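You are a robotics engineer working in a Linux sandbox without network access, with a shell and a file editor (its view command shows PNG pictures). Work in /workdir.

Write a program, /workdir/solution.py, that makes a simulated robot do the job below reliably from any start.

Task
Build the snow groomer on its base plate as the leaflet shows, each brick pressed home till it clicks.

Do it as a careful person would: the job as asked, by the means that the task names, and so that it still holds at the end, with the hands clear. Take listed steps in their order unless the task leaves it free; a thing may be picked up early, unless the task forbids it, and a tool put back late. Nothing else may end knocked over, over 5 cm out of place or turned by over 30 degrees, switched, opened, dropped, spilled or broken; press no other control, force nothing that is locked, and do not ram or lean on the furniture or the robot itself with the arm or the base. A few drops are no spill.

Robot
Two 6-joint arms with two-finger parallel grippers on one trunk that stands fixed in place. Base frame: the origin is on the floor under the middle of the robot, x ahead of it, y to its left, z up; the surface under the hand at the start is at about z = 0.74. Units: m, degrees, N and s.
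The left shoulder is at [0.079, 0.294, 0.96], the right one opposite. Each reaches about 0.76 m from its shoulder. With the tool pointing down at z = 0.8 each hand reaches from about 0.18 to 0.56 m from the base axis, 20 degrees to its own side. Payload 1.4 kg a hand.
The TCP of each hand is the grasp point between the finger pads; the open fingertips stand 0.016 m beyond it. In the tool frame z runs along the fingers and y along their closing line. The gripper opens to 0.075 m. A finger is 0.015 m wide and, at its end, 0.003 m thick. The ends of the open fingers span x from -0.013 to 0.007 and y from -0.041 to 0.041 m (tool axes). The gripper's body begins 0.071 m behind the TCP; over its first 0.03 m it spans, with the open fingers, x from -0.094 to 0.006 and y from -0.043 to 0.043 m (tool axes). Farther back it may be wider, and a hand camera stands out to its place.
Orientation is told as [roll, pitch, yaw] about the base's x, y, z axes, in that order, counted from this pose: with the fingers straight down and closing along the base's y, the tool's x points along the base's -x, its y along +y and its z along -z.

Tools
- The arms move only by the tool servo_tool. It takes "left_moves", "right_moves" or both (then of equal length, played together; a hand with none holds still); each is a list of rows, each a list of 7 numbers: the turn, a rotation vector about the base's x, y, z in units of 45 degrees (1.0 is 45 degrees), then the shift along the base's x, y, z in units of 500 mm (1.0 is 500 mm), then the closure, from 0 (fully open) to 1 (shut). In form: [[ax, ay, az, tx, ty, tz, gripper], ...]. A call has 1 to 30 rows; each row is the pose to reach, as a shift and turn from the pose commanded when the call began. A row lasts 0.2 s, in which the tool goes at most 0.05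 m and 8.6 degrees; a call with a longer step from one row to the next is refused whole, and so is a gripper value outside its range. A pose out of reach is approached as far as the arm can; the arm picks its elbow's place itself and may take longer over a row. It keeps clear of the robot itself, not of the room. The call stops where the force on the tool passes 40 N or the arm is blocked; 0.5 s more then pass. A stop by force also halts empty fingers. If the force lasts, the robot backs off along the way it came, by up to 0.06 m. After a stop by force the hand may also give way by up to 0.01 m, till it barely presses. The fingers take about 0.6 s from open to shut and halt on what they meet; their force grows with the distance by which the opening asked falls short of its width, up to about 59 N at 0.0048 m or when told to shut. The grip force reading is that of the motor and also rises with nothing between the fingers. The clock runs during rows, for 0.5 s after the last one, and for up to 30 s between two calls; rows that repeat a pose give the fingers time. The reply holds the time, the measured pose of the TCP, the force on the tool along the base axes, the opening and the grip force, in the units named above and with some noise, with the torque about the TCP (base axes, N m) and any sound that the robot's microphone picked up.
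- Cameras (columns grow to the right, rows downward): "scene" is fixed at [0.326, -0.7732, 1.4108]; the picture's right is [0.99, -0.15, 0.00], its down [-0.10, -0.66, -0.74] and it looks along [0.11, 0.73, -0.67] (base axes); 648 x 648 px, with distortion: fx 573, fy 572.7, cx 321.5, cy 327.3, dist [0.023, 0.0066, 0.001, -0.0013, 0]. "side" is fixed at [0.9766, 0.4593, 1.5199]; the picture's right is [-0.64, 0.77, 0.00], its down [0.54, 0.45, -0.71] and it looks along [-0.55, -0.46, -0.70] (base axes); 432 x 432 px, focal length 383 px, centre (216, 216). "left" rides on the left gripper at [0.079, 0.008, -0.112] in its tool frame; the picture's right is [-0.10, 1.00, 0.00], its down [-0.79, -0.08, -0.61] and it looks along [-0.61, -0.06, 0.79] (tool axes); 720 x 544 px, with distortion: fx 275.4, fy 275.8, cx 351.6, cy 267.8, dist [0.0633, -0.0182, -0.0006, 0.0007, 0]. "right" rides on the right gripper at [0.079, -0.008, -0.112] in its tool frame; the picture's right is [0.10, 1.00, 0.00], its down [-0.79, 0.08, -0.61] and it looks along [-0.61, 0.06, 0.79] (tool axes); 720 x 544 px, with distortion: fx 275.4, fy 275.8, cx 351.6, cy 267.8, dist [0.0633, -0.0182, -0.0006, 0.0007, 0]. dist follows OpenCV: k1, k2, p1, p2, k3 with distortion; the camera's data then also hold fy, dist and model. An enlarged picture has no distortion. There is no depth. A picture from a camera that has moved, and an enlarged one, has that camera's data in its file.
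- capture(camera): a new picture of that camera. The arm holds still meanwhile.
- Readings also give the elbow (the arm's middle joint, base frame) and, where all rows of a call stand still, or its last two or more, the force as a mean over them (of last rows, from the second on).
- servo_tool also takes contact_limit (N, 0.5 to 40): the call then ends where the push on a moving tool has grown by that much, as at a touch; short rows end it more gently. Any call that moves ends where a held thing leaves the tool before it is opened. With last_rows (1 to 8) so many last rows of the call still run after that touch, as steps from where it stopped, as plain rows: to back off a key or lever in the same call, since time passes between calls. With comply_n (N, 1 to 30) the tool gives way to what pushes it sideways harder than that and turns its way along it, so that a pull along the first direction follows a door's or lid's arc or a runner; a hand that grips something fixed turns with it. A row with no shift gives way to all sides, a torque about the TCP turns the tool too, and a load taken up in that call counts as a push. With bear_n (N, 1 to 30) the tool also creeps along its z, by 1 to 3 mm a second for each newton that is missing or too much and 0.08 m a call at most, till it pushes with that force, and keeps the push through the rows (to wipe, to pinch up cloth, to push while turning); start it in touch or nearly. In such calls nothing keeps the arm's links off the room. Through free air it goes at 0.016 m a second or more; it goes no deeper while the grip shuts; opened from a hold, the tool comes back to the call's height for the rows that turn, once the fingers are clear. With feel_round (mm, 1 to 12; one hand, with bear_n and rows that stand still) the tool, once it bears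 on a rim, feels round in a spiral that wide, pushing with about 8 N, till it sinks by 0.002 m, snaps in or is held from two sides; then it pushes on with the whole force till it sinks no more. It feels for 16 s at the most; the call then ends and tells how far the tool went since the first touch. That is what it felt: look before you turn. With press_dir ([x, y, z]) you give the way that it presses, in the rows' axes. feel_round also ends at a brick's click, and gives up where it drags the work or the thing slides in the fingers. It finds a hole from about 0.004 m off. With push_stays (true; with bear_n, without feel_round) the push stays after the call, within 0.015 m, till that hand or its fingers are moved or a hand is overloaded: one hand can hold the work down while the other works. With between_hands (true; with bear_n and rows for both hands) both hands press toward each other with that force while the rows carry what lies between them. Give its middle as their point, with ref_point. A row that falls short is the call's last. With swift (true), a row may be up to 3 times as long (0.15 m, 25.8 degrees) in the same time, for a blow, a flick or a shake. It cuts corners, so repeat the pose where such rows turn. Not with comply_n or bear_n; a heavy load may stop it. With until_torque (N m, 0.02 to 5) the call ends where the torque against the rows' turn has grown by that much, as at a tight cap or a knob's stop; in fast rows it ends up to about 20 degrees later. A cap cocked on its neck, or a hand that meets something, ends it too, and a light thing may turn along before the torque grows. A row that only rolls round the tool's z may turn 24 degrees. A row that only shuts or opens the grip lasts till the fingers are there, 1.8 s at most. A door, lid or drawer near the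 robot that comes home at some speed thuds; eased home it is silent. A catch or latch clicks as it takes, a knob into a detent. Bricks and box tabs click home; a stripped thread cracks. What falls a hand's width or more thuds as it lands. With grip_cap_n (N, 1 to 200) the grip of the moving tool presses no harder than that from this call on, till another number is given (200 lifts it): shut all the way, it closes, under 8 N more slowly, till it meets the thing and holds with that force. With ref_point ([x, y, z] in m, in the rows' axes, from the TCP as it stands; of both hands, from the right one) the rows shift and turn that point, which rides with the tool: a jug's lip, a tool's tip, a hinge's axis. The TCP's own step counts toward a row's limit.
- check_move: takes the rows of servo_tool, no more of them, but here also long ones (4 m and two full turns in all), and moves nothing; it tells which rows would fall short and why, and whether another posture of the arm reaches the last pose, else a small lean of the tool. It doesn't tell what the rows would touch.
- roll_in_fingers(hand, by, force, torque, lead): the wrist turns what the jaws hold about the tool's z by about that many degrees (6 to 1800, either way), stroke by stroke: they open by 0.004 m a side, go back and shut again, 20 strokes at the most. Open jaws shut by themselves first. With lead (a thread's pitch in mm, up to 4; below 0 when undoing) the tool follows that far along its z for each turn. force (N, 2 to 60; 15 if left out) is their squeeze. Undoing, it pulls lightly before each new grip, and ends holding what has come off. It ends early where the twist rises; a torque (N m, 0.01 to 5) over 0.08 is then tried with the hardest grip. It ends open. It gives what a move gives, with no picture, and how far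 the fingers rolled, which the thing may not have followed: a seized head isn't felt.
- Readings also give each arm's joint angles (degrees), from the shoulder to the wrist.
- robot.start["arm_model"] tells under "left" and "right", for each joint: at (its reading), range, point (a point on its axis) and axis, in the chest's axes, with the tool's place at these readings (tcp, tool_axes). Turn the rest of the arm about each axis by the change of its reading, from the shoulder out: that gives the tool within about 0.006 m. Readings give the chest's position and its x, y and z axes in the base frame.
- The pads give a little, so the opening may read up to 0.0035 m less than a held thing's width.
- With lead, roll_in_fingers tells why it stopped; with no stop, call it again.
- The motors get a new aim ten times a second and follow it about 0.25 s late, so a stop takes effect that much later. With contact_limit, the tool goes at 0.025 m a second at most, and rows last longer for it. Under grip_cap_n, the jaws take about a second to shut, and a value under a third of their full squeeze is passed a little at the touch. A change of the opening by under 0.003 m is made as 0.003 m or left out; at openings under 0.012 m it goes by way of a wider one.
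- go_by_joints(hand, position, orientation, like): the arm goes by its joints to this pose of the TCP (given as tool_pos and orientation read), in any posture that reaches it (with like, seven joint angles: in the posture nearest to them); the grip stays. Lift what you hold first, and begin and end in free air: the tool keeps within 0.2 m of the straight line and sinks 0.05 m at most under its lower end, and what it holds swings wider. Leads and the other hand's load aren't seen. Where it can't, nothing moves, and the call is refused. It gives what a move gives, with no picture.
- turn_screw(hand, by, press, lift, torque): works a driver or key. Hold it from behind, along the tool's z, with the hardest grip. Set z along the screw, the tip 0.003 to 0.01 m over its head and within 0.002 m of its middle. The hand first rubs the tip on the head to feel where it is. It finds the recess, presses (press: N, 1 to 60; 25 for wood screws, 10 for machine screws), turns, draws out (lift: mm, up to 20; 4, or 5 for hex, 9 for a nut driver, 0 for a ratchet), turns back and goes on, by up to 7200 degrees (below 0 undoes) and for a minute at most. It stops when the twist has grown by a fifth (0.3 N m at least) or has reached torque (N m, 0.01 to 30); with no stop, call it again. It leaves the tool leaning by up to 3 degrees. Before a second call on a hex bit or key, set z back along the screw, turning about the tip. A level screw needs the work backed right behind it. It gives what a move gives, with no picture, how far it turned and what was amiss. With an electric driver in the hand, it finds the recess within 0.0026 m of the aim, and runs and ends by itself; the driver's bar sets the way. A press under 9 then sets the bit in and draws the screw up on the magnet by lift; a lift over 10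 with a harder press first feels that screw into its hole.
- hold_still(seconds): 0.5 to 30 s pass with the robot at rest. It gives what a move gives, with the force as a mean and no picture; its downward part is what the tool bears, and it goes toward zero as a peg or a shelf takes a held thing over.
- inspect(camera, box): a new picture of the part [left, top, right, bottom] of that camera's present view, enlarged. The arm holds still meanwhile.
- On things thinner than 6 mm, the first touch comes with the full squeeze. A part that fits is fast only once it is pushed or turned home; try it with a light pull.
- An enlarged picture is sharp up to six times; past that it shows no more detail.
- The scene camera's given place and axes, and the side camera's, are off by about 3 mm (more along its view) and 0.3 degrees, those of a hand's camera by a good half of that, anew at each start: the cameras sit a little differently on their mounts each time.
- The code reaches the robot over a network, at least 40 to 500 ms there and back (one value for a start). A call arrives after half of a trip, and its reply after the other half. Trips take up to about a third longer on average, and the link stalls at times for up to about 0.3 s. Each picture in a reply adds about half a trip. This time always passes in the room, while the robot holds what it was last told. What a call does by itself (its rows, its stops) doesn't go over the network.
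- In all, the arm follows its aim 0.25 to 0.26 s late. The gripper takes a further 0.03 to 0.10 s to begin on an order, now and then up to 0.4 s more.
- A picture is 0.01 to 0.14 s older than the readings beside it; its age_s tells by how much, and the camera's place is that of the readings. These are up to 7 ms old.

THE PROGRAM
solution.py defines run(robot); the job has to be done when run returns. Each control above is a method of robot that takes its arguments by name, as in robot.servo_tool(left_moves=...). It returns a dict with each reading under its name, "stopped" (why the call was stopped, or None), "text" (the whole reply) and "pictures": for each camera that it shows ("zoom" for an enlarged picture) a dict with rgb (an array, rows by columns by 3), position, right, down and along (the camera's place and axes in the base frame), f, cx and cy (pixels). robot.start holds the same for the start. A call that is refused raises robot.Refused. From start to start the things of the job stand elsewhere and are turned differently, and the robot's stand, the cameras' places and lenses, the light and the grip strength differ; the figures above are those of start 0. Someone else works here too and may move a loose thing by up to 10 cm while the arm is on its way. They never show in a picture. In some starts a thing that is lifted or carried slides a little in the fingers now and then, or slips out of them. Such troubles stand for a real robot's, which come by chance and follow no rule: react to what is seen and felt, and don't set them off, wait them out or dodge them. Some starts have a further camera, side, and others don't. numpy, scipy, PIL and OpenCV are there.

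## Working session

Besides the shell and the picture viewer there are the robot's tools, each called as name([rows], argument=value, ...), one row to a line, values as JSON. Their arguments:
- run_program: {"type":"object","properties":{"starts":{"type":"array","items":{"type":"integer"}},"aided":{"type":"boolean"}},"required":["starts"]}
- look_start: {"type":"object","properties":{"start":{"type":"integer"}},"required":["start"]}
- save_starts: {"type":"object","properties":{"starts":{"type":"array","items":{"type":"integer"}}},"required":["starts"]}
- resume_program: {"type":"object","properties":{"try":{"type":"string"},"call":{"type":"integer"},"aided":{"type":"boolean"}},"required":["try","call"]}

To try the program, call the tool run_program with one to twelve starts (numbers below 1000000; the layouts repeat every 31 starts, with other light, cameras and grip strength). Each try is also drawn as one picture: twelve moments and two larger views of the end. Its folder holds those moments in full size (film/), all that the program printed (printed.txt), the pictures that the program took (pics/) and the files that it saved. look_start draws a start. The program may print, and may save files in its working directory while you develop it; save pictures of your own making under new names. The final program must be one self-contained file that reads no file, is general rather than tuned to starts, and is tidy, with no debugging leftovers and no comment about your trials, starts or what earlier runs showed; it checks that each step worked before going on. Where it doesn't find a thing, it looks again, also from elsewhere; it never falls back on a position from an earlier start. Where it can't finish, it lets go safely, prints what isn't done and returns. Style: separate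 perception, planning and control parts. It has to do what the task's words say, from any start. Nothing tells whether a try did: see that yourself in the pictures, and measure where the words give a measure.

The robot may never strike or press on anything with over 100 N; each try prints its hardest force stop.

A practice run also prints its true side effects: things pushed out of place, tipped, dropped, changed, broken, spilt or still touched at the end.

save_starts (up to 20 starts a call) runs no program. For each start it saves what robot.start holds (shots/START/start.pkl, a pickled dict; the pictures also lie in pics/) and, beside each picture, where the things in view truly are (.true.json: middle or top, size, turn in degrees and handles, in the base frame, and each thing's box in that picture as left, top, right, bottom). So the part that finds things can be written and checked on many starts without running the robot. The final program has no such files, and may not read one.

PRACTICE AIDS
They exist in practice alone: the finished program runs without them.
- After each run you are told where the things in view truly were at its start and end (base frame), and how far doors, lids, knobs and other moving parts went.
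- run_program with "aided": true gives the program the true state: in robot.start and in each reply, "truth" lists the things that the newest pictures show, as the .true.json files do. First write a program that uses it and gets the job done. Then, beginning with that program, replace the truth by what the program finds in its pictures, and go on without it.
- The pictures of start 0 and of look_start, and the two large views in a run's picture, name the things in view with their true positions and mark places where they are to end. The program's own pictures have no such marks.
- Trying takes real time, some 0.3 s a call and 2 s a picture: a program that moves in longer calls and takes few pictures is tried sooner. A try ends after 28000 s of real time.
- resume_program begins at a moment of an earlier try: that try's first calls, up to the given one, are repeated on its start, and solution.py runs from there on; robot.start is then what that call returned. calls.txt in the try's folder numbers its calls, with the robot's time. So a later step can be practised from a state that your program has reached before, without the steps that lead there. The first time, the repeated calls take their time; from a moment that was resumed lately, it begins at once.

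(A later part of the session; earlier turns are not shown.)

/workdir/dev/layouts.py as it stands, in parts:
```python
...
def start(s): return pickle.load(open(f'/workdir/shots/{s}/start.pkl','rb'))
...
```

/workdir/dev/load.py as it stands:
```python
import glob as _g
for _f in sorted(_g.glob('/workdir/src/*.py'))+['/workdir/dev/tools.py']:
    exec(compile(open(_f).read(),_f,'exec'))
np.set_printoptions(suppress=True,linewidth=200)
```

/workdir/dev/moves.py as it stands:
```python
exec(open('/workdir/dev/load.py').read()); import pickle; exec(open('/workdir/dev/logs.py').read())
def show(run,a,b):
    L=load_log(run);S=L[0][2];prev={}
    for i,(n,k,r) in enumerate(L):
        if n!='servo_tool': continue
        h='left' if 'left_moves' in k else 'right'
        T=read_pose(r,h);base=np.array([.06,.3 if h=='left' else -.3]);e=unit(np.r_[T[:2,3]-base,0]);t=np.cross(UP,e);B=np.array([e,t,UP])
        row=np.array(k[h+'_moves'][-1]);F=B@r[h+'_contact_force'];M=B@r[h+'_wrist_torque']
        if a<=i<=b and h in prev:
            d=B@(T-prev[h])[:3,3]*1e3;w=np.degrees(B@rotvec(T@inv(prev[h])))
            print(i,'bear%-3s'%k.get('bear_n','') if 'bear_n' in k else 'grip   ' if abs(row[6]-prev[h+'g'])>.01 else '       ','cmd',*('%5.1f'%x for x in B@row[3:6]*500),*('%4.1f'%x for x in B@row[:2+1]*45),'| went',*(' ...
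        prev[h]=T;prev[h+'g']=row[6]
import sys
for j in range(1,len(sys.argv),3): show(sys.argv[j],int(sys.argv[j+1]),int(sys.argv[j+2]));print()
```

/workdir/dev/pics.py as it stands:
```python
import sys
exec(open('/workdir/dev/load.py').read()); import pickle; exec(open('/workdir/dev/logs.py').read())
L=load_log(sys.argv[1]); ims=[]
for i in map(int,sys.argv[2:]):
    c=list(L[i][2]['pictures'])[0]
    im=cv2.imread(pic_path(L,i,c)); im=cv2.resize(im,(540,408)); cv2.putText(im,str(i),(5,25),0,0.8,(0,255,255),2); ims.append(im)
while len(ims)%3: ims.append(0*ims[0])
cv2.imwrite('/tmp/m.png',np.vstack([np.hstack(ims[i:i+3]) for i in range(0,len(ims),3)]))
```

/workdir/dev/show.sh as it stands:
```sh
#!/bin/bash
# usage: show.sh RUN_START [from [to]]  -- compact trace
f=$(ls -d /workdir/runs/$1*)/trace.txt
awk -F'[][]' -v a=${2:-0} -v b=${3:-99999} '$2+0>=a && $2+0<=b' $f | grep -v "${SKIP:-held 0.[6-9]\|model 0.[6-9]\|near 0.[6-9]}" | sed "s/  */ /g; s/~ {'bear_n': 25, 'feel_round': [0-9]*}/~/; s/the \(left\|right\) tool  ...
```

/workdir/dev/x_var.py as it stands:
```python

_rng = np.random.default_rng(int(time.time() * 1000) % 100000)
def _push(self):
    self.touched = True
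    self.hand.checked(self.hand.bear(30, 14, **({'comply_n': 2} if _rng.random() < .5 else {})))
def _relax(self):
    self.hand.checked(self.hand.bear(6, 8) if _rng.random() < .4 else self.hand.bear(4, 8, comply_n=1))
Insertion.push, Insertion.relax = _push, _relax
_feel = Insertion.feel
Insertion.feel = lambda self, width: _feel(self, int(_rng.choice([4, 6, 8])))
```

run_program(starts=[62,63,64,65,66,67,68,69])

```text
start 62: the program ran to its end; ended at 1394 s after 667 calls; force stops 0; side effects: none; picture: runs/019_start62/film.png
truly, at the start (base frame, m): light blue base plate middle [0.548, -0.016, 0.745], turned -160.0 degrees; yellow two-by-four sloped brick middle [0.418, -0.206, 0.752], turned -99.0 degrees; grey two-by-four brick middle [0.662, 0.224, 0.752], turned -75.0 degrees; black two-by-two sloped brick middle [0.595, -0.186, 0.752], turned 104.0 degrees; black two-by-two sloped brick middle [0.329, -0.179, 0.752], turned -136.0 degrees; black two-by-four brick middle [0.372, -0.013, 0.752], turned 129.0 degrees; black two-by-four brick middle [0.42, 0.34, 0.752], turned -141.0 degrees; red two-by-six brick middle [0.565, 0.374, 0.752], turned 102.0 degrees; yellow one-by-two brick middle [0.467, 0.149, 0.752], turned 80.0 degrees; yellow one-by-two brick middle [0.336, 0.224, 0.752], turned 127.0 degrees; red two-by-six brick middle [0.392, -0.409, 0.752], turned -18.0 degrees; white two-by-four brick middle [0.395, 0.426, 0.752], turned -97.0 degrees; red two-by-four sloped brick middle [0.383, -0.266, 0.752], turned 92.0 degrees; red two-by-four building plate middle [0.3, -0.263, 0.745], turned 109.0 degrees; orange round brick middle [0.399, 0.185, 0.752], turned 67.0 degrees; grey round brick middle [0.479, 0.46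, 0.752], turned -79.0 degrees
truly, at the end (base frame, m): light blue base plate middle [0.419, 0.012, 0.745], turned -137.0 degrees; yellow two-by-four sloped brick middle [0.478, 0.066, 0.758], turned 43.0 degrees; grey two-by-four brick middle [0.361, -0.043, 0.758], turned 133.0 degrees; black two-by-two sloped brick middle [0.421, 0.057, 0.758], turned 43.0 degrees; black two-by-two sloped brick middle [0.465, 0.01, 0.758], turned 43.0 degrees; black two-by-four brick middle [0.386, 0.024, 0.758], turned -137.0 degrees; black two-by-four brick middle [0.429, -0.023, 0.758], turned 43.0 degrees; red two-by-six brick middle [0.396, -0.01, 0.777], turned -47.0 degrees; yellow one-by-two brick middle [0.415, 0.051, 0.777], turned 133.0 degrees; yellow one-by-two brick middle [0.459, 0.004, 0.777], turned 133.0 degrees; red two-by-six brick middle [0.419, 0.011, 0.777], turned 133.0 degrees; white two-by-four brick middle [0.419, 0.011, 0.796], turned 133.0 degrees; red two-by-four sloped brick middle [0.396, -0.01, 0.797], turned -137.0 degrees; red two-by-four building plate middle [0.419, 0.011, 0.809], turned 133.0 degrees; orange round brick middle [0.419, 0.011, 0.822], turned -47.0 degrees; grey round brick middle [0.418, -0.023, 0.816], turned -9.0 degrees
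the black 2x4 brick isn't where it was
the base plate isn't where it was

start 63: the program ran to its end; ended at 1770 s after 950 calls; force stops 9, the hardest at 43 N; side effects: none; picture: runs/019_start63/film.png
truly, at the start (base frame, m): light blue base plate middle [0.447, -0.015, 0.745], turned 5.0 degrees; yellow two-by-four sloped brick middle [0.556, -0.213, 0.752], turned -1.0 degrees; grey two-by-four brick middle [0.538, 0.189, 0.752], turned -146.0 degrees; black two-by-two sloped brick middle [0.408, -0.467, 0.752], turned 164.0 degrees; black two-by-two sloped brick middle [0.386, -0.274, 0.752], turned -128.0 degrees; black two-by-four brick middle [0.623, -0.385, 0.752], turned -131.0 degrees; black two-by-four brick middle [0.433, 0.214, 0.752], turned -95.0 degrees; red two-by-six brick middle [0.493, 0.464, 0.752], turned -130.0 degrees; yellow one-by-two brick middle [0.533, -0.123, 0.752], turned -160.0 degrees; yellow one-by-two brick middle [0.729, 0.257, 0.752], turned -78.0 degrees; red two-by-six brick middle [0.409, -0.197, 0.752], turned -153.0 degrees; white two-by-four brick middle [0.615, 0.097, 0.752], turned 60.0 degrees; red two-by-four sloped brick middle [0.655, -0.147, 0.752], turned -23.0 degrees; red two-by-four building plate middle [0.623, -0.509, 0.745], turned 99.0 degrees; orange round brick middle [0.514, 0.095, 0.752], turned 9.0 degrees; grey round brick middle [0.374, 0.092, 0.752], turned 125.0 degrees
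truly, at the end (base frame, m): light blue base plate middle [0.452, 0.051, 0.745], turned 39.0 degrees; yellow two-by-four sloped brick middle [0.39, 0.0, 0.758], turned -141.0 degrees; grey two-by-four brick middle [0.514, 0.101, 0.758], turned 129.0 degrees; black two-by-two sloped brick middle [0.407, 0.055, 0.758], turned -141.0 degrees; black two-by-two sloped brick middle [0.447, 0.006, 0.758], turned -141.0 degrees; black two-by-four brick middle [0.444, 0.086, 0.758], turned -141.0 degrees; black two-by-four brick middle [0.484, 0.036, 0.758], turned -141.0 degrees; red two-by-six brick middle [0.452, 0.051, 0.777], turned 129.0 degrees; yellow one-by-two brick middle [0.413, 0.06, 0.777], turned 129.0 degrees; yellow one-by-two brick middle [0.453, 0.011, 0.777], turned 129.0 degrees; red two-by-six brick middle [0.477, 0.071, 0.777], turned -51.0 degrees; white two-by-four brick middle [0.452, 0.051, 0.796], turned -51.0 degrees; red two-by-four sloped brick middle [0.477, 0.071, 0.797], turned 39.0 degrees; red two-by-four building plate middle [0.452, 0.051, 0.809], turned 129.0 degrees; orange round brick middle [0.452, 0.051, 0.822], turned 129.0 degrees; grey round brick middle [0.455, 0.085, 0.816], turned -82.0 degrees
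something is in the way of the orange round brick
the yellow 2x4 slope isn't in its seat
the black 2x4 brick isn't where it was

start 64: the program ran to its end; ended at 551 s after 274 calls; force stops 1, the hardest at 42 N; side effects: none; picture: runs/019_start64/film.png
truly, at the start (base frame, m): light blue base plate middle [0.58, -0.097, 0.745], turned 24.0 degrees; yellow two-by-four sloped brick middle [0.596, -0.489, 0.752], turned -54.0 degrees; grey two-by-four brick middle [0.424, 0.208, 0.752], turned -121.0 degrees; black two-by-two sloped brick middle [0.438, -0.622, 0.752], turned -178.0 degrees; black two-by-two sloped brick middle [0.505, -0.39, 0.752], turned -26.0 degrees; black two-by-four brick middle [0.573, -0.244, 0.752], turned -109.0 degrees; black two-by-four brick middle [0.533, 0.146, 0.752], turned -102.0 degrees; red two-by-six brick middle [0.448, 0.096, 0.752], turned 77.0 degrees; yellow one-by-two brick middle [0.405, -0.099, 0.752], turned -174.0 degrees; yellow one-by-two brick middle [0.356, 0.172, 0.752], turned 92.0 degrees; red two-by-six brick middle [0.363, -0.58, 0.752], turned 84.0 degrees; white two-by-four brick middle [0.429, -0.169, 0.752], turned -103.0 degrees; red two-by-four sloped brick middle [0.413, -0.335, 0.752], turned 165.0 degrees; red two-by-four building plate middle [0.487, -0.493, 0.745], turned -72.0 degrees; orange round brick middle [0.599, 0.045, 0.752], turned -76.0 degrees; grey round brick middle [0.359, 0.046, 0.752], turned 15.0 degrees
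truly, at the end (base frame, m): light blue base plate middle [0.447, -0.143, 0.745], turned 72.0 degrees; yellow two-by-four sloped brick middle [0.596, -0.489, 0.752], turned -54.0 degrees; grey two-by-four brick middle [0.476, -0.051, 0.758], turned -18.0 degrees; black two-by-two sloped brick middle [0.438, -0.622, 0.752], turned -178.0 degrees; black two-by-two sloped brick middle [0.505, -0.39, 0.752], turned -26.0 degrees; black two-by-four brick middle [0.573, -0.244, 0.752], turned -109.0 degrees; black two-by-four brick middle [0.533, 0.146, 0.752], turned -102.0 degrees; red two-by-six brick middle [0.448, 0.096, 0.752], turned 77.0 degrees; yellow one-by-two brick middle [0.368, -0.003, 0.752], turned 88.0 degrees; yellow one-by-two brick middle [0.356, 0.172, 0.752], turned 92.0 degrees; red two-by-six brick middle [0.363, -0.58, 0.752], turned 84.0 degrees; white two-by-four brick middle [0.393, -0.465, 0.752], turned 58.0 degrees; red two-by-four sloped brick middle [0.408, -0.37, 0.752], turned 164.0 degrees; red two-by-four building plate middle [0.487, -0.493, 0.745], turned -72.0 degrees; orange round brick middle [0.599, 0.045, 0.752], turned -76.0 degrees; grey round brick middle [0.359, 0.046, 0.752], turned 15.0 degrees
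the grey 2x4 brick doesn't go onto its studs
the base plate isn't where it was
the grey 2x4 brick isn't where it was
no way on is seen
no way on is seen
no way on is seen
no way on is seen
no way on is seen
no way on is seen
no way on is seen
no way on is seen
not done: the grey 2x4 brick of step 2
not done: the yellow 2x4 slope of step 2
not done: the black 2x2 slope of step 3
not done: the black 2x2 slope of step 3
not done: the black 2x4 brick of step 4
not done: the black 2x4 brick of step 4
not done: the yellow 1x2 brick of step 5
not done: the yellow 1x2 brick of step 5
not done: the red 2x6 brick of step 5
not done: the red 2x6 brick of step 6
not done: the white 2x4 brick of step 7
not done: the red 2x4 plate of step 8
not done: the red 2x4 slope of step 8
not done: the grey round brick of step 9
not done: the orange round brick of step 9

start 65: the program ran to its end; ended at 1357 s after 638 calls; force stops 0; side effects: none; picture: runs/019_start65/film.png
truly, at the start (base frame, m): light blue base plate middle [0.432, -0.115, 0.745], turned 111.0 degrees; yellow two-by-four sloped brick middle [0.612, -0.445, 0.752], turned -164.0 degrees; grey two-by-four brick middle [0.34, 0.2, 0.752], turned -97.0 degrees; black two-by-two sloped brick middle [0.42, -0.413, 0.752], turned 24.0 degrees; black two-by-two sloped brick middle [0.378, -0.336, 0.752], turned 153.0 degrees; black two-by-four brick middle [0.581, -0.1, 0.752], turned -30.0 degrees; black two-by-four brick middle [0.57, 0.118, 0.752], turned 30.0 degrees; red two-by-six brick middle [0.623, 0.234, 0.752], turned -84.0 degrees; yellow one-by-two brick middle [0.39, 0.063, 0.752], turned -9.0 degrees; yellow one-by-two brick middle [0.353, 0.129, 0.752], turned 162.0 degrees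; red two-by-six brick middle [0.63, -0.328, 0.752], turned -32.0 degrees; white two-by-four brick middle [0.328, 0.306, 0.752], turned -121.0 degrees; red two-by-four sloped brick middle [0.385, -0.495, 0.752], turned 133.0 degrees; red two-by-four building plate middle [0.497, -0.573, 0.745], turned -70.0 degrees; orange round brick middle [0.397, 0.265, 0.752], turned 77.0 degrees; grey round brick middle [0.292, -0.086, 0.752], turned 132.0 degrees
truly, at the end (base frame, m): light blue base plate middle [0.422, -0.12, 0.745], turned 113.0 degrees; yellow two-by-four sloped brick middle [0.453, -0.193, 0.758], turned -67.0 degrees; grey two-by-four brick middle [0.391, -0.046, 0.758], turned 23.0 degrees; black two-by-two sloped brick middle [0.464, -0.137, 0.758], turned -67.0 degrees; black two-by-two sloped brick middle [0.405, -0.161, 0.758], turned -67.0 degrees; black two-by-four brick middle [0.445, -0.093, 0.758], turned -67.0 degrees; black two-by-four brick middle [0.386, -0.117, 0.758], turned -67.0 degrees; red two-by-six brick middle [0.41, -0.09, 0.777], turned 23.0 degrees; yellow one-by-two brick middle [0.402, -0.154, 0.777], turned 23.0 degrees; yellow one-by-two brick middle [0.461, -0.13, 0.777], turned 23.0 degrees; red two-by-six brick middle [0.422, -0.12, 0.777], turned -157.0 degrees; white two-by-four brick middle [0.422, -0.12, 0.796], turned 23.0 degrees; red two-by-four sloped brick middle [0.41, -0.09, 0.797], turned 113.0 degrees; red two-by-four building plate middle [0.422, -0.12, 0.809], turned 23.0 degrees; orange round brick middle [0.422, -0.12, 0.822], turned 23.0 degrees; grey round brick middle [0.391, -0.107, 0.816], turned -18.0 degrees
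the grey 2x4 brick isn't where it was

start 66: the program ran to its end; ended at 1917 s after 1024 calls; force stops 0; side effects: none; picture: runs/019_start66/film.png
truly, at the start (base frame, m): light blue base plate middle [0.527, -0.096, 0.745], turned 92.0 degrees; yellow two-by-four sloped brick middle [0.495, -0.268, 0.752], turned 83.0 degrees; grey two-by-four brick middle [0.526, 0.09, 0.752], turned -121.0 degrees; black two-by-two sloped brick middle [0.647, -0.402, 0.752], turned -50.0 degrees; black two-by-two sloped brick middle [0.581, -0.453, 0.752], turned 104.0 degrees; black two-by-four brick middle [0.498, -0.402, 0.752], turned 167.0 degrees; black two-by-four brick middle [0.402, -0.02, 0.752], turned -169.0 degrees; red two-by-six brick middle [0.601, 0.359, 0.752], turned -36.0 degrees; yellow one-by-two brick middle [0.677, -0.024, 0.752], turned 180.0 degrees; yellow one-by-two brick middle [0.454, 0.092, 0.752], turned -64.0 degrees; red two-by-six brick middle [0.639, -0.303, 0.752], turned -143.0 degrees; white two-by-four brick middle [0.424, 0.32, 0.752], turned 142.0 degrees; red two-by-four sloped brick middle [0.481, -0.554, 0.752], turned -117.0 degrees; red two-by-four building plate middle [0.373, -0.142, 0.745], turned 90.0 degrees; orange round brick middle [0.374, 0.046, 0.752], turned 122.0 degrees; grey round brick middle [0.517, 0.193, 0.752], turned -179.0 degrees
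truly, at the end (base frame, m): light blue base plate middle [0.474, -0.118, 0.745], turned 92.0 degrees; yellow two-by-four sloped brick middle [0.471, -0.038, 0.758], turned 92.0 degrees; grey two-by-four brick middle [0.476, -0.198, 0.758], turned 2.0 degrees; black two-by-two sloped brick middle [0.44, -0.087, 0.758], turned 92.0 degrees; black two-by-two sloped brick middle [0.505, -0.085, 0.758], turned 92.0 degrees; black two-by-four brick middle [0.506, -0.133, 0.758], turned -88.0 degrees; black two-by-four brick middle [0.442, -0.135, 0.758], turned -88.0 degrees; red two-by-six brick middle [0.601, 0.359, 0.752], turned -36.0 degrees; yellow one-by-two brick middle [0.683, -0.035, 0.748], turned 161.0 degrees; yellow one-by-two brick middle [0.505, -0.093, 0.777], turned 2.0 degrees; red two-by-six brick middle [0.639, -0.303, 0.752], turned -143.0 degrees; white two-by-four brick middle [0.424, 0.32, 0.752], turned 142.0 degrees; red two-by-four sloped brick middle [0.481, -0.554, 0.752], turned -117.0 degrees; red two-by-four building plate middle [0.373, -0.142, 0.745], turned 90.0 degrees; orange round brick middle [0.374, 0.046, 0.752], turned 122.0 degrees; grey round brick middle [0.517, 0.193, 0.752], turned -179.0 degrees
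the yellow 1x2 brick isn't where it was
the yellow 1x2 brick isn't where it was
the yellow 1x2 brick isn't where it was
no way on is seen
no way on is seen
no way on is seen
no way on is seen
no way on is seen
no way on is seen
no way on is seen
no way on is seen
not done: the yellow 1x2 brick of step 5
not done: the red 2x6 brick of step 5
not done: the red 2x6 brick of step 6
not done: the white 2x4 brick of step 7
not done: the red 2x4 plate of step 8
not done: the red 2x4 slope of step 8
not done: the grey round brick of step 9
not done: the orange round brick of step 9

start 67: the program ran to its end; ended at 2491 s after 1363 calls; force stops 2, the hardest at 47 N; side effects: groomer on the floor; picture: runs/019_start67/film.png
truly, at the start (base frame, m): light blue base plate middle [0.489, -0.115, 0.745], turned 94.0 degrees; yellow two-by-four sloped brick middle [0.431, -0.476, 0.752], turned -101.0 degrees; grey two-by-four brick middle [0.339, 0.3, 0.752], turned -15.0 degrees; black two-by-two sloped brick middle [0.709, -0.389, 0.752], turned 18.0 degrees; black two-by-two sloped brick middle [0.474, -0.348, 0.752], turned -5.0 degrees; black two-by-four brick middle [0.66, -0.313, 0.752], turned 117.0 degrees; black two-by-four brick middle [0.436, 0.045, 0.752], turned -96.0 degrees; red two-by-six brick middle [0.421, 0.213, 0.752], turned -127.0 degrees; yellow one-by-two brick middle [0.381, 0.01, 0.752], turned 18.0 degrees; yellow one-by-two brick middle [0.602, 0.057, 0.752], turned 160.0 degrees; red two-by-six brick middle [0.329, -0.411, 0.752], turned 79.0 degrees; white two-by-four brick middle [0.544, 0.325, 0.752], turned 114.0 degrees; red two-by-four sloped brick middle [0.605, -0.508, 0.752], turned 147.0 degrees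; red two-by-four building plate middle [0.392, -0.302, 0.745], turned 24.0 degrees; orange round brick middle [0.357, -0.237, 0.752], turned -121.0 degrees; grey round brick middle [0.486, 0.057, 0.752], turned 63.0 degrees
truly, at the end (base frame, m): light blue base plate middle [0.456, -0.179, 0.745], turned 149.0 degrees; yellow two-by-four sloped brick middle [0.388, -0.138, 0.758], turned 149.0 degrees; grey two-by-four brick middle [0.525, -0.221, 0.758], turned 59.0 degrees; black two-by-two sloped brick middle [0.412, -0.19, 0.758], turned 149.0 degrees; black two-by-two sloped brick middle [0.445, -0.135, 0.758], turned 149.0 degrees; black two-by-four brick middle [0.454, -0.215, 0.758], turned -31.0 degrees; black two-by-four brick middle [0.487, -0.16, 0.758], turned 149.0 degrees; red two-by-six brick middle [0.484, -0.196, 0.777], turned -121.0 degrees; yellow one-by-two brick middle [0.452, -0.14, 0.777], turned -121.0 degrees; yellow one-by-two brick middle [0.419, -0.194, 0.777], turned 59.0 degrees; red two-by-six brick middle [0.456, -0.179, 0.777], turned 59.0 degrees; white two-by-four brick middle [0.456, -0.179, 0.796], turned -121.0 degrees; red two-by-four sloped brick middle [0.605, -0.508, 0.752], turned 147.0 degrees; red two-by-four building plate middle [0.388, -0.306, 0.745], turned 16.0 degrees; orange round brick middle [-0.881, -2.344, 0.016], turned 10.0 degrees; grey round brick middle [0.486, 0.057, 0.752], turned 63.0 degrees
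the base plate isn't where it was
the base plate isn't where it was
the base plate isn't where it was
the base plate isn't where it was
the base plate isn't where it was
the base plate isn't where it was
the base plate isn't where it was
the base plate isn't where it was
the base plate isn't where it was
the base plate isn't where it was
the base plate isn't where it was
not done: the red 2x4 plate of step 8
not done: the red 2x4 slope of step 8
not done: the grey round brick of step 9
not done: the orange round brick of step 9
not done: 1 of the bricks on the plate didn't click

start 68: the program ran to its end; ended at 3232 s after 1584 calls; force stops 0; side effects: groomer on the floor; groomer on the floor; groomer on the floor; groomer on the floor; groomer on the floor; groomer on the floor; picture: runs/019_start68/film.png
truly, at the start (base frame, m): light blue base plate middle [0.499, -0.118, 0.745], turned -6.0 degrees; yellow two-by-four sloped brick middle [0.371, -0.261, 0.752], turned -12.0 degrees; grey two-by-four brick middle [0.442, 0.37, 0.752], turned -10.0 degrees; black two-by-two sloped brick middle [0.651, -0.586, 0.752], turned -141.0 degrees; black two-by-two sloped brick middle [0.405, -0.416, 0.752], turned 30.0 degrees; black two-by-four brick middle [0.45, -0.276, 0.752], turned 90.0 degrees; black two-by-four brick middle [0.561, 0.082, 0.752], turned 58.0 degrees; red two-by-six brick middle [0.54, 0.255, 0.752], turned 75.0 degrees; yellow one-by-two brick middle [0.626, 0.016, 0.752], turned -161.0 degrees; yellow one-by-two brick middle [0.574, 0.149, 0.752], turned 167.0 degrees; red two-by-six brick middle [0.496, -0.436, 0.752], turned -87.0 degrees; white two-by-four brick middle [0.411, 0.203, 0.752], turned 43.0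 degrees; red two-by-four sloped brick middle [0.734, -0.385, 0.752], turned 147.0 degrees; red two-by-four building plate middle [0.577, -0.271, 0.745], turned 56.0 degrees; orange round brick middle [0.376, 0.054, 0.752], turned -144.0 degrees; grey round brick middle [0.365, -0.07, 0.752], turned 56.0 degrees
truly, at the end (base frame, m): light blue base plate middle [0.183, -0.233, 0.034], turned 126.0 degrees; yellow two-by-four sloped brick middle [0.23, -0.298, 0.022], turned -54.0 degrees; grey two-by-four brick middle [0.14, -0.175, 0.071], turned -144.0 degrees; black two-by-four brick middle [0.15, -0.243, 0.051], turned 126.0 degrees; black two-by-four brick middle [0.202, -0.205, 0.051], turned -54.0 degrees; red two-by-six brick middle [0.54, 0.255, 0.752], turned 75.0 degrees; yellow one-by-two brick middle [0.228, -0.241, 0.057], turned 36.0 degrees; yellow one-by-two brick middle [0.176, -0.279, 0.057], turned -144.0 degrees; red two-by-six brick middle [0.189, -0.241, 0.064], turned -144.0 degrees; white two-by-four brick middle [0.411, 0.203, 0.752], turned 43.0 degrees; red two-by-four sloped brick middle [0.734, -0.385, 0.752], turned 147.0 degrees; red two-by-four building plate middle [0.577, -0.271, 0.745], turned 56.0 degrees; orange round brick middle [0.376, 0.054, 0.752], turned -144.0 degrees; grey round brick middle [0.365, -0.07, 0.752], turned 56.0 degrees
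the base plate isn't where it was
the base plate isn't where it was
the base plate isn't where it was
the base plate isn't where it was
the base plate isn't where it was
the base plate isn't where it was
the base plate isn't where it was
the base plate isn't where it was
the base plate isn't where it was
the base plate isn't where it was
the base plate isn't where it was
not done: the red 2x6 brick of step 6
not done: the white 2x4 brick of step 7
not done: the red 2x4 plate of step 8
not done: the red 2x4 slope of step 8
not done: the grey round brick of step 9
not done: the orange round brick of step 9
not done: 3 of the bricks on the plate didn't click

start 69: the program ran to its end; ended at 2212 s after 1226 calls; force stops 0; side effects: groomer on the floor; groomer on the floor; groomer on the floor; groomer on the floor; groomer on the floor; groomer on the floor; picture: runs/019_start69/film.png
truly, at the start (base frame, m): light blue base plate middle [0.62, -0.016, 0.745], turned 21.0 degrees; yellow two-by-four sloped brick middle [0.651, -0.49, 0.752], turned 132.0 degrees; grey two-by-four brick middle [0.57, 0.192, 0.752], turned -87.0 degrees; black two-by-two sloped brick middle [0.443, -0.422, 0.752], turned 159.0 degrees; black two-by-two sloped brick middle [0.533, -0.376, 0.752], turned 19.0 degrees; black two-by-four brick middle [0.636, -0.289, 0.752], turned 19.0 degrees; black two-by-four brick middle [0.441, 0.185, 0.752], turned 61.0 degrees; red two-by-six brick middle [0.544, 0.305, 0.752], turned 132.0 degrees; yellow one-by-two brick middle [0.473, -0.109, 0.752], turned -94.0 degrees; yellow one-by-two brick middle [0.428, 0.28, 0.752], turned -166.0 degrees; red two-by-six brick middle [0.527, -0.484, 0.752], turned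 65.0 degrees; white two-by-four brick middle [0.416, 0.046, 0.752], turned -8.0 degrees; red two-by-four sloped brick middle [0.452, -0.274, 0.752], turned -118.0 degrees; red two-by-four building plate middle [0.592, -0.176, 0.745], turned 110.0 degrees; orange round brick middle [0.501, 0.388, 0.752], turned -84.0 degrees; grey round brick middle [0.62, 0.14, 0.752], turned -165.0 degrees
truly, at the end (base frame, m): light blue base plate middle [0.16, -0.483, 0.025], turned 135.0 degrees; red two-by-six brick middle [0.544, 0.305, 0.752], turned 132.0 degrees; yellow one-by-two brick middle [0.427, -0.337, 0.752], turned -91.0 degrees; yellow one-by-two brick middle [0.428, 0.28, 0.752], turned -166.0 degrees; red two-by-six brick middle [0.527, -0.484, 0.752], turned 65.0 degrees; white two-by-four brick middle [0.416, 0.046, 0.752], turned -8.0 degrees; red two-by-four sloped brick middle [0.452, -0.274, 0.752], turned -118.0 degrees; red two-by-four building plate middle [0.547, -0.28, 0.745], turned 89.0 degrees; orange round brick middle [0.501, 0.388, 0.752], turned -84.0 degrees; grey round brick middle [0.62, 0.14, 0.752], turned -165.0 degrees
the grey 2x4 brick isn't where it was
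the yellow 2x4 slope isn't in its seat
the yellow 2x4 slope isn't where it was
the base plate isn't where it was
the base plate isn't where it was
the base plate isn't where it was
the base plate isn't where it was
the base plate isn't where it was
the base plate isn't where it was
the base plate isn't where it was
the base plate isn't where it was
not done: the yellow 2x4 slope of step 2
not done: the yellow 1x2 brick of step 5
not done: the yellow 1x2 brick of step 5
not done: the red 2x6 brick of step 5
not done: the red 2x6 brick of step 6
not done: the white 2x4 brick of step 7
not done: the red 2x4 plate of step 8
not done: the red 2x4 slope of step 8
not done: the grey round brick of step 9
not done: the orange round brick of step 9
not done: 2 of the bricks on the plate didn't click
```

```bash
cd /workdir
for s in 62 63 64 65 66 67 68 69; do echo $s $(grep "FINISH\|END\|scatter" runs/019_start$s/trace.txt | sed 's/  */ /g' | cut -c1-60); done
```

```text
62 [52] scatter 1.6 [667] FINISH built 15 home 15 t=1394 plate 418.6 12.7 739.7 [667] END cpu 241 MB 471
63 [51] scatter 1.9 [950] FINISH built 15 home 15 t=1770 plate 455.0 62.6 739.5 [950] END cpu 329 MB 455
64 [51] scatter 1.9 [274] FINISH built 0 home 0 t=551 plate 454.4 -127.1 738.7 - [274] END cpu 125 MB 481
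65 [53] scatter 2.1 [638] FINISH built 15 home 15 t=1357 plate 427.5 -111.6 737. [638] END cpu 247 MB 486
66 [53] scatter 1.8 [1024] FINISH built 7 home 7 t=1917 plate 461.9 -124.1 744.4 [1024] END cpu 298 MB 489
67 [53] scatter 1.4 [1363] FINISH built 11 home 10 t=2491 plate 478.2 -180.6 738 [1363] END cpu 612 MB 470
68 [56] scatter 2.5 [1584] FINISH built 9 home 6 t=3231 plate 489.3 -63.1 740.2 [1584] END cpu 705 MB 456
69 [49] scatter 1.8 [1226] FINISH built 5 home 3 t=2212 plate 467.8 -108.2 740.1 [1226] END cpu 254 MB 497
```

View /workdir/runs/019_start62/film.png

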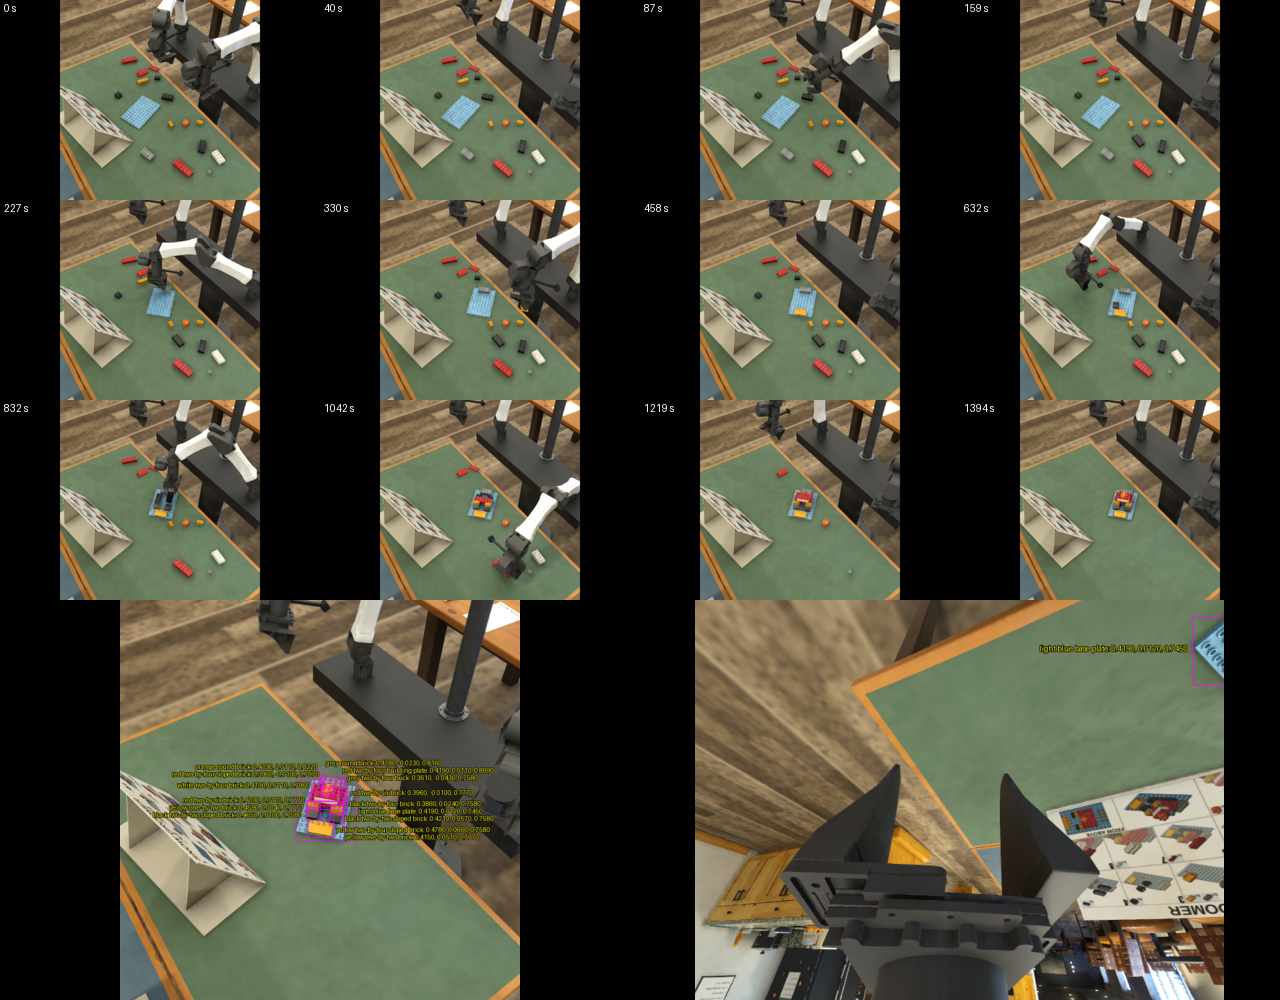

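```bash
cd /workdir; sed -i 's/s\/~ {.bear_n.: 25, .feel_round.: \[0-9\]\*}\/~\/;/s\/~ {.bear_n[^}]*}\/~\/; s\/it sank and bears again, or is held from two sides\/SANK\/; s\/ T -\\?[0-9][^d]*dt\/ dt\/;/' dev/show.sh; cat dev/show.sh | tail -1; dev/show.sh 019_start64 52 240 | grep -v "found\|SHADE\|CAL" | head -90
```

```text
awk -F'[][]' -v a=${2:-0} -v b=${3:-99999} '$2+0>=a && $2+0<=b' $f | grep -v "${SKIP:-held 0.[6-9]\|model 0.[6-9]\|near 0.[6-9]}" | sed "s/  */ /g; s/~ {.bear_n[^}]*}/~/; s/it sank and bears again, or is held from two sides/SANK/; s/ T -\?[0-9][^d]*dt/ dt/; s/the \(left\|right\) tool went since the first touch/went/; s/ | off/ off/; s/ sc / s /" | cut -c1-${W:-130}
[59] shut 30.8 -1.4 0.1 0.7 0.3 0.1 0.1
[67] STEP relay white 2x4 brick right 0/32 cost 3.7 from [ 0.442 -0.168] to [ 0.41 -0.45] t=140
[73] shut 30.8 -0.3 0.0 0.3 0.0 -0.2 -0.1
[82] STEP drag right 20/25t cost 4.0 from [ 0.586 -0.077] to [ 0.45 -0.15] t=170
[90] shut 24.4 -1.2 -0.0 0.0 0.1 -0.5 -0.2
[95] STEP BUILD grey 2x4 brick left -10/64 cost 2.2 from [0.42 0.226] to [-0.08 0. ] t=193
[102] shut 62.8 1.0 -0.0 1.1 -0.1 0.3 0.3
[106] E 7.3 4.5 21.8 0.8 -0.8 -0.0 off 8.62 s 0.73 0.85 F -5.6 4.2 0.2
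[108] E 3.2 -0.2 4.3 0.3 -0.4 0.3 off 3.28 s 0.74 0.83 F 6.0 -2.1 1.5
[110] E 0.8 -0.8 6.3 -0.1 -0.3 0.1 off 1.19 s 0.74 0.84 F -1.9 0.7 -0.3
[111] bear 30 F 2.1 6.5 29.0 dt 3.9
[112] E -0.2 -2.3 4.6 0.6 4.8 0.3 off 2.35 s 0.74 0.85 F 2.1 6.5 29.0
[113] E -0.2 -2.3 4.7 0.6 4.7 0.4 off 2.35 s 0.76 0.77 F 2.1 6.5 29.0
[114] bear 4 comp=1 F 4.9 -2.0 8.8 dt 4.2
[115] ~ went: [-0.0015, 0.0007, -0.0007]
[115] bear 25 feel=4 F -5.1 1.0 9.1 dt 16.8
[116] E 3.3 0.3 5.4 -2.5 7.4 0.2 off 3.50 s 0.71 0.85 F -5.1 1.0 9.1
[117] E 3.3 0.2 5.5 -2.7 7.4 0.2 off 3.53 s 0.73 0.85 F -5.1 1.0 9.1
[118] bear 4 comp=1 F -3.3 -1.1 5.8 dt 4.1
[120] E 8.9 0.3 5.0 -2.3 5.6 0.5 off 9.15 s 0.72 0.85 F -0.3 -0.4 3.0
[121] E 9.3 0.3 5.0 -2.5 5.5 0.4 off 9.61 s 0.74 0.84 F -0.3 -0.4 3.0
[123] E 16.0 -0.0 3.6 -0.6 -1.6 0.1 off 16.06 s 0.74 0.85 F -6.3 2.9 -0.9
[125] E 16.0 -0.0 3.6 -0.6 -1.3 -0.0 off 16.07 s 0.73 0.85 F 1.3 -1.4 0.2
[127] model 0.38 -3.3 0.4 1.7 0.1 -0.2 0.0
[127] E 0.0 -0.0 3.0 0.2 -0.3 -0.0 off 0.06 s 0.74 0.38 F -4.0 5.3 0.3
[128] ~ heard: click, pop
[128] bear 30 F 2.0 6.4 27.9 dt 3.8
[129] E 15.8 0.0 -0.2 0.1 7.1 -0.0 off 15.83 s 0.72 0.86 F 2.0 6.4 27.9
[130] E 15.8 0.0 -0.2 -0.0 7.0 -0.0 off 15.87 s 0.72 0.85 F 2.0 6.4 27.9
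[131] bear 4 comp=1 F -4.3 2.2 7.6 dt 4.3
[132] ~ left hand out of reach, approached as far as the arm can: row 5 (row 5: the arm can't take that pose from this went: [0.0,
[132] bear 25 feel=4 F -2.3 0.7 3.0 dt 17.0
[133] E 15.9 -0.0 0.2 -0.6 4.9 -0.1 off 15.93 s 0.71 0.86 F -2.3 0.7 3.0
[134] E 15.9 -0.0 0.2 -0.7 4.9 -0.1 off 15.99 s 0.72 0.85 F -2.3 0.7 3.0
[135] ~ left hand out of reach, approached as far as the arm can: row 1 (row 1: the arm can't take that pose from this
[135] bear 6 F -2.0 0.7 4.5 dt 2.7
[137] E 15.9 -0.0 0.3 -0.2 3.5 -0.0 off 15.96 s 0.71 0.86 F 5.2 -4.1 -2.1
[138] E 16.0 0.0 0.5 0.0 2.1 -0.0 off 16.00 s 0.71 0.85 F 5.2 -4.1 -2.1
[140] model 0.52 -6.6 2.9 5.6 1.2 2.0 0.5
[140] E -0.0 -0.0 0.5 -0.1 2.1 -0.0 off 0.06 s 0.70 0.52 F -1.8 1.6 -0.1
[141] ~ {} left hand out of reach, approached as far as the arm can: row 1 (row 1: the arm can't take that pose from this
[142] model 0.35 0.0 0.0 0.3 0.0 -0.3 -0.0
[142] E -0.0 0.0 0.6 -0.0 1.8 -0.0 off 0.04 s 0.71 0.35 F -2.5 2.0 -0.5
[144] model 0.53 -2.9 -4.6 0.8 -0.6 0.0 -0.2
[144] E 0.1 -0.0 0.7 -0.0 0.3 -0.0 off 0.09 s 0.70 0.53 F 1.7 -0.5 -2.4
[145] ~ left hand out of reach, approached as far as the arm can: row 11 (row 11: the arm can't take that pose from th heard: clic
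[145] bear 30 comp=2 F 1.5 5.4 23.5 dt 3.3
[146] E 15.9 -0.0 -0.1 -0.4 4.5 0.0 off 15.92 s 0.70 0.85 F 1.5 5.4 23.5
[147] E 15.9 0.0 0.0 -0.4 4.4 -0.0 off 15.93 s 0.70 0.85 F 1.5 5.4 23.5
[148] bear 6 F 1.3 -1.5 7.8 dt 4.2
[149] ~ left hand out of reach, approached as far as the arm can: row 5 (row 5: the arm can't take that pose from this went: [-0.0
[149] bear 25 feel=4 F 0.8 -0.3 7.0 dt 16.8
[150] E 16.0 -0.1 0.1 -0.6 1.8 -0.2 off 16.09 s 0.71 0.86 F 0.8 -0.3 7.0
[151] E 16.0 -0.0 0.1 -0.6 1.8 -0.2 off 16.10 s 0.71 0.85 F 0.8 -0.3 7.0
[152] ~ left hand out of reach, approached as far as the arm can: row 1 (row 1: the arm can't take that pose from this
[152] bear 4 comp=1 F -0.1 0.5 7.0 dt 2.6
[154] E 16.1 -0.0 0.1 -0.2 0.3 -0.2 off 16.13 s 0.70 0.85 F 3.4 -2.9 1.8
[155] E 16.1 -0.0 0.1 -0.1 0.3 -0.1 off 16.17 s 0.70 0.85 F 3.4 -2.9 1.8
[156] ~ {} heard: click, pop
[157] E 16.2 -0.0 0.4 -0.3 -1.7 -0.1 off 16.22 s 0.69 0.85 F -0.6 0.8 -0.5
[158] ~ {} left hand out of reach, approached as far as the arm can: row 1 (row 1: the arm can't take that pose from this
[159] E 16.1 -0.0 0.4 -0.2 -1.7 -0.1 off 16.18 s 0.70 0.85 F -1.3 1.8 -0.1
[160] ~ {} left hand out of reach, approached as far as the arm can: row 3 (row 3: the arm can't take that pose from this
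[161] E 16.2 -0.0 0.5 -0.2 -2.3 -0.1 off 16.21 s 0.70 0.85 F 1.1 -0.9 -1.6
[162] ~ {} heard: click
[163] model 0.47 -5.0 0.9 3.0 0.8 1.7 0.3
[163] E 0.0 0.0 0.0 0.1 1.0 -0.1 off 0.06 s 0.71 0.47 F -1.5 1.5 0.1
[164] ~ heard: pop, click, pop
[164] bear 30 F -0.6 8.1 28.3 dt 3.8
[165] E 15.8 0.0 -0.2 0.0 6.0 -0.1 off 15.92 s 0.70 0.86 F -0.6 8.1 28.3
[166] E 15.9 -0.0 -0.2 -0.1 5.9 -0.1 off 15.99 s 0.69 0.85 F -0.6 8.1 28.3
[167] bear 4 comp=1 F 4.5 -3.9 8.2 dt 4.2
[168] ~ left hand out of reach, approached as far as the arm can: row 5 (row 5: joint 6 at its end (1 is at the should went: [-0.0
[168] bear 25 feel=6 F 1.1 -2.7 8.8 dt 16.8
[169] E 15.8 -0.0 0.1 -0.6 7.3 -0.1 off 15.86 s 0.71 0.86 F 1.1 -2.7 8.8
[170] E 15.8 -0.0 0.2 -0.7 7.2 -0.1 off 15.91 s 0.70 0.85 F 1.1 -2.7 8.8
[171] bear 4 comp=1 F -0.2 -1.9 6.0 dt 4.1
[173] E 15.9 -0.0 0.2 -0.5 5.7 -0.1 off 15.93 s 0.71 0.86 F 0.1 -2.1 2.3
[174] E 16.0 -0.0 0.4 -0.5 4.7 -0.1 off 16.01 s 0.71 0.85 F 0.1 -2.1 2.3
[176] E 16.1 0.0 1.2 0.2 -1.3 -0.0 off 16.13 s 0.71 0.85 F -4.4 5.2 1.9
[178] E 16.1 0.0 1.0 -0.1 -1.3 0.0 off 16.12 s 0.71 0.85 F -1.7 1.8 1.6
[179] ~ {} left hand out of reach, approached as far as the arm can: row 1 (row 1: joint 6 at its end (1 is at the should
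[180] E 16.1 0.0 1.0 -0.1 -1.3 0.0 off 16.12 s 0.70 0.86 F 1.0 0.4 0.6
[181] ~ {} left hand out of reach, approached as far as the arm can: row 2 (row 2: joint 6 at its end (1 is at the should
[182] model 0.43 -4.4 3.6 -16.9 -2.4 5.9 -0.3
[182] E 15.9 16.0 0.2 -0.2 3.4 -0.0 off 22.59 s 0.71 0.43 F 0.5 -1.2 -2.2
[183] ~ the force on the tool passed its limit at 42 N (the readings are from after the stop)
[183] bear 30 F -1.3 3.6 3.6 dt 2.5
[184] E 15.9 0.0 -0.2 -0.0 3.9 0.1 off 15.95 s 0.70 0.85 F -1.3 3.6 3.6
[185] E 15.9 0.0 -0.1 -0.1 4.1 0.0 off 15.90 s 0.71 0.85 F -1.3 3.6 3.6
```

```bash
cd /workdir; python3 dev/moves.py 019_start64 107 129; SKIP=XX dev/show.sh 019_start64 110 123 | grep held; python3 dev/pics.py 019_start64 110 113 117 121 123 130
```

```text
107         cmd   6.7  -3.4 -14.1 -0.3 -1.1  0.1 | went   7.0  -4.6 -16.0 -0.3 -0.8  0.0 | F   5.8   2.6   1.5 -0.00 -0.30  0.08 
109         cmd   0.8  -1.7   1.7 -0.1 -0.3 -0.2 | went   0.8  -1.9   1.4  0.0 -0.3 -0.1 | F  -1.9  -0.8  -0.3 -0.00 -0.03  0.00 
111 bear30  cmd   0.0   0.0   0.0  0.0  0.0  0.0 | went   1.2  -6.0 -11.0 -4.5 -0.7  0.1 | F  -3.0   6.1  29.0  0.11  1.07 -0.15 
114 bear4   cmd   0.0   0.0   0.0  0.0  0.0  0.0 | went   0.8   2.5   8.9  0.4 -3.4  0.3 | F   4.9   2.0   8.8 -0.01  0.35 -0.01 
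115 bear25  cmd   0.0   0.0   0.0  0.0  0.0  0.0 | went  -2.6   2.9  -2.1 -1.3 -1.4  0.2 | F  -4.4  -2.8   9.1 -0.04  0.18  0.08 
118 bear4   cmd   0.0   0.0   0.0  0.0  0.0  0.0 | went   0.6   0.3   1.1  0.0  0.0  0.1 | F  -1.6  -3.1   5.8 -0.12  0.12  0.06 
119         cmd  -0.1  -0.0   8.0  0.0 -0.0 -0.0 | went  -1.8   3.7   0.8  1.3  0.7  0.2 | F   0.1  -0.5   3.0 -0.09  0.04  0.04 
122         cmd   5.1  -7.1   0.9  3.0  3.6 -0.1 | went   0.7  -0.0  -1.6  5.2  4.8 -0.3 | F  -6.6  -2.2  -0.9 -0.03 -0.07  0.00 
124         cmd   5.6  -9.7   2.4 -1.3 -0.2 -0.1 | went   4.6  -8.0   1.1 -0.3 -0.1 -0.0 | F   1.9  -0.1   0.2  0.02 -0.05 -0.02 
126         cmd   6.0  -9.7   2.1 -1.1 -0.1 -0.0 | went   8.4  -9.6   2.9 -1.4 -0.6 -0.0 | F  -6.6   0.9   0.3 -0.03 -0.04 -0.03 
128 bear30  cmd   0.0   0.0   0.0  0.0  0.0  0.0 | went   4.6 -11.8 -16.1 -5.8 -1.9 -0.4 | F  -3.3   5.9  27.9  0.18  0.37  0.01 click, pop
```

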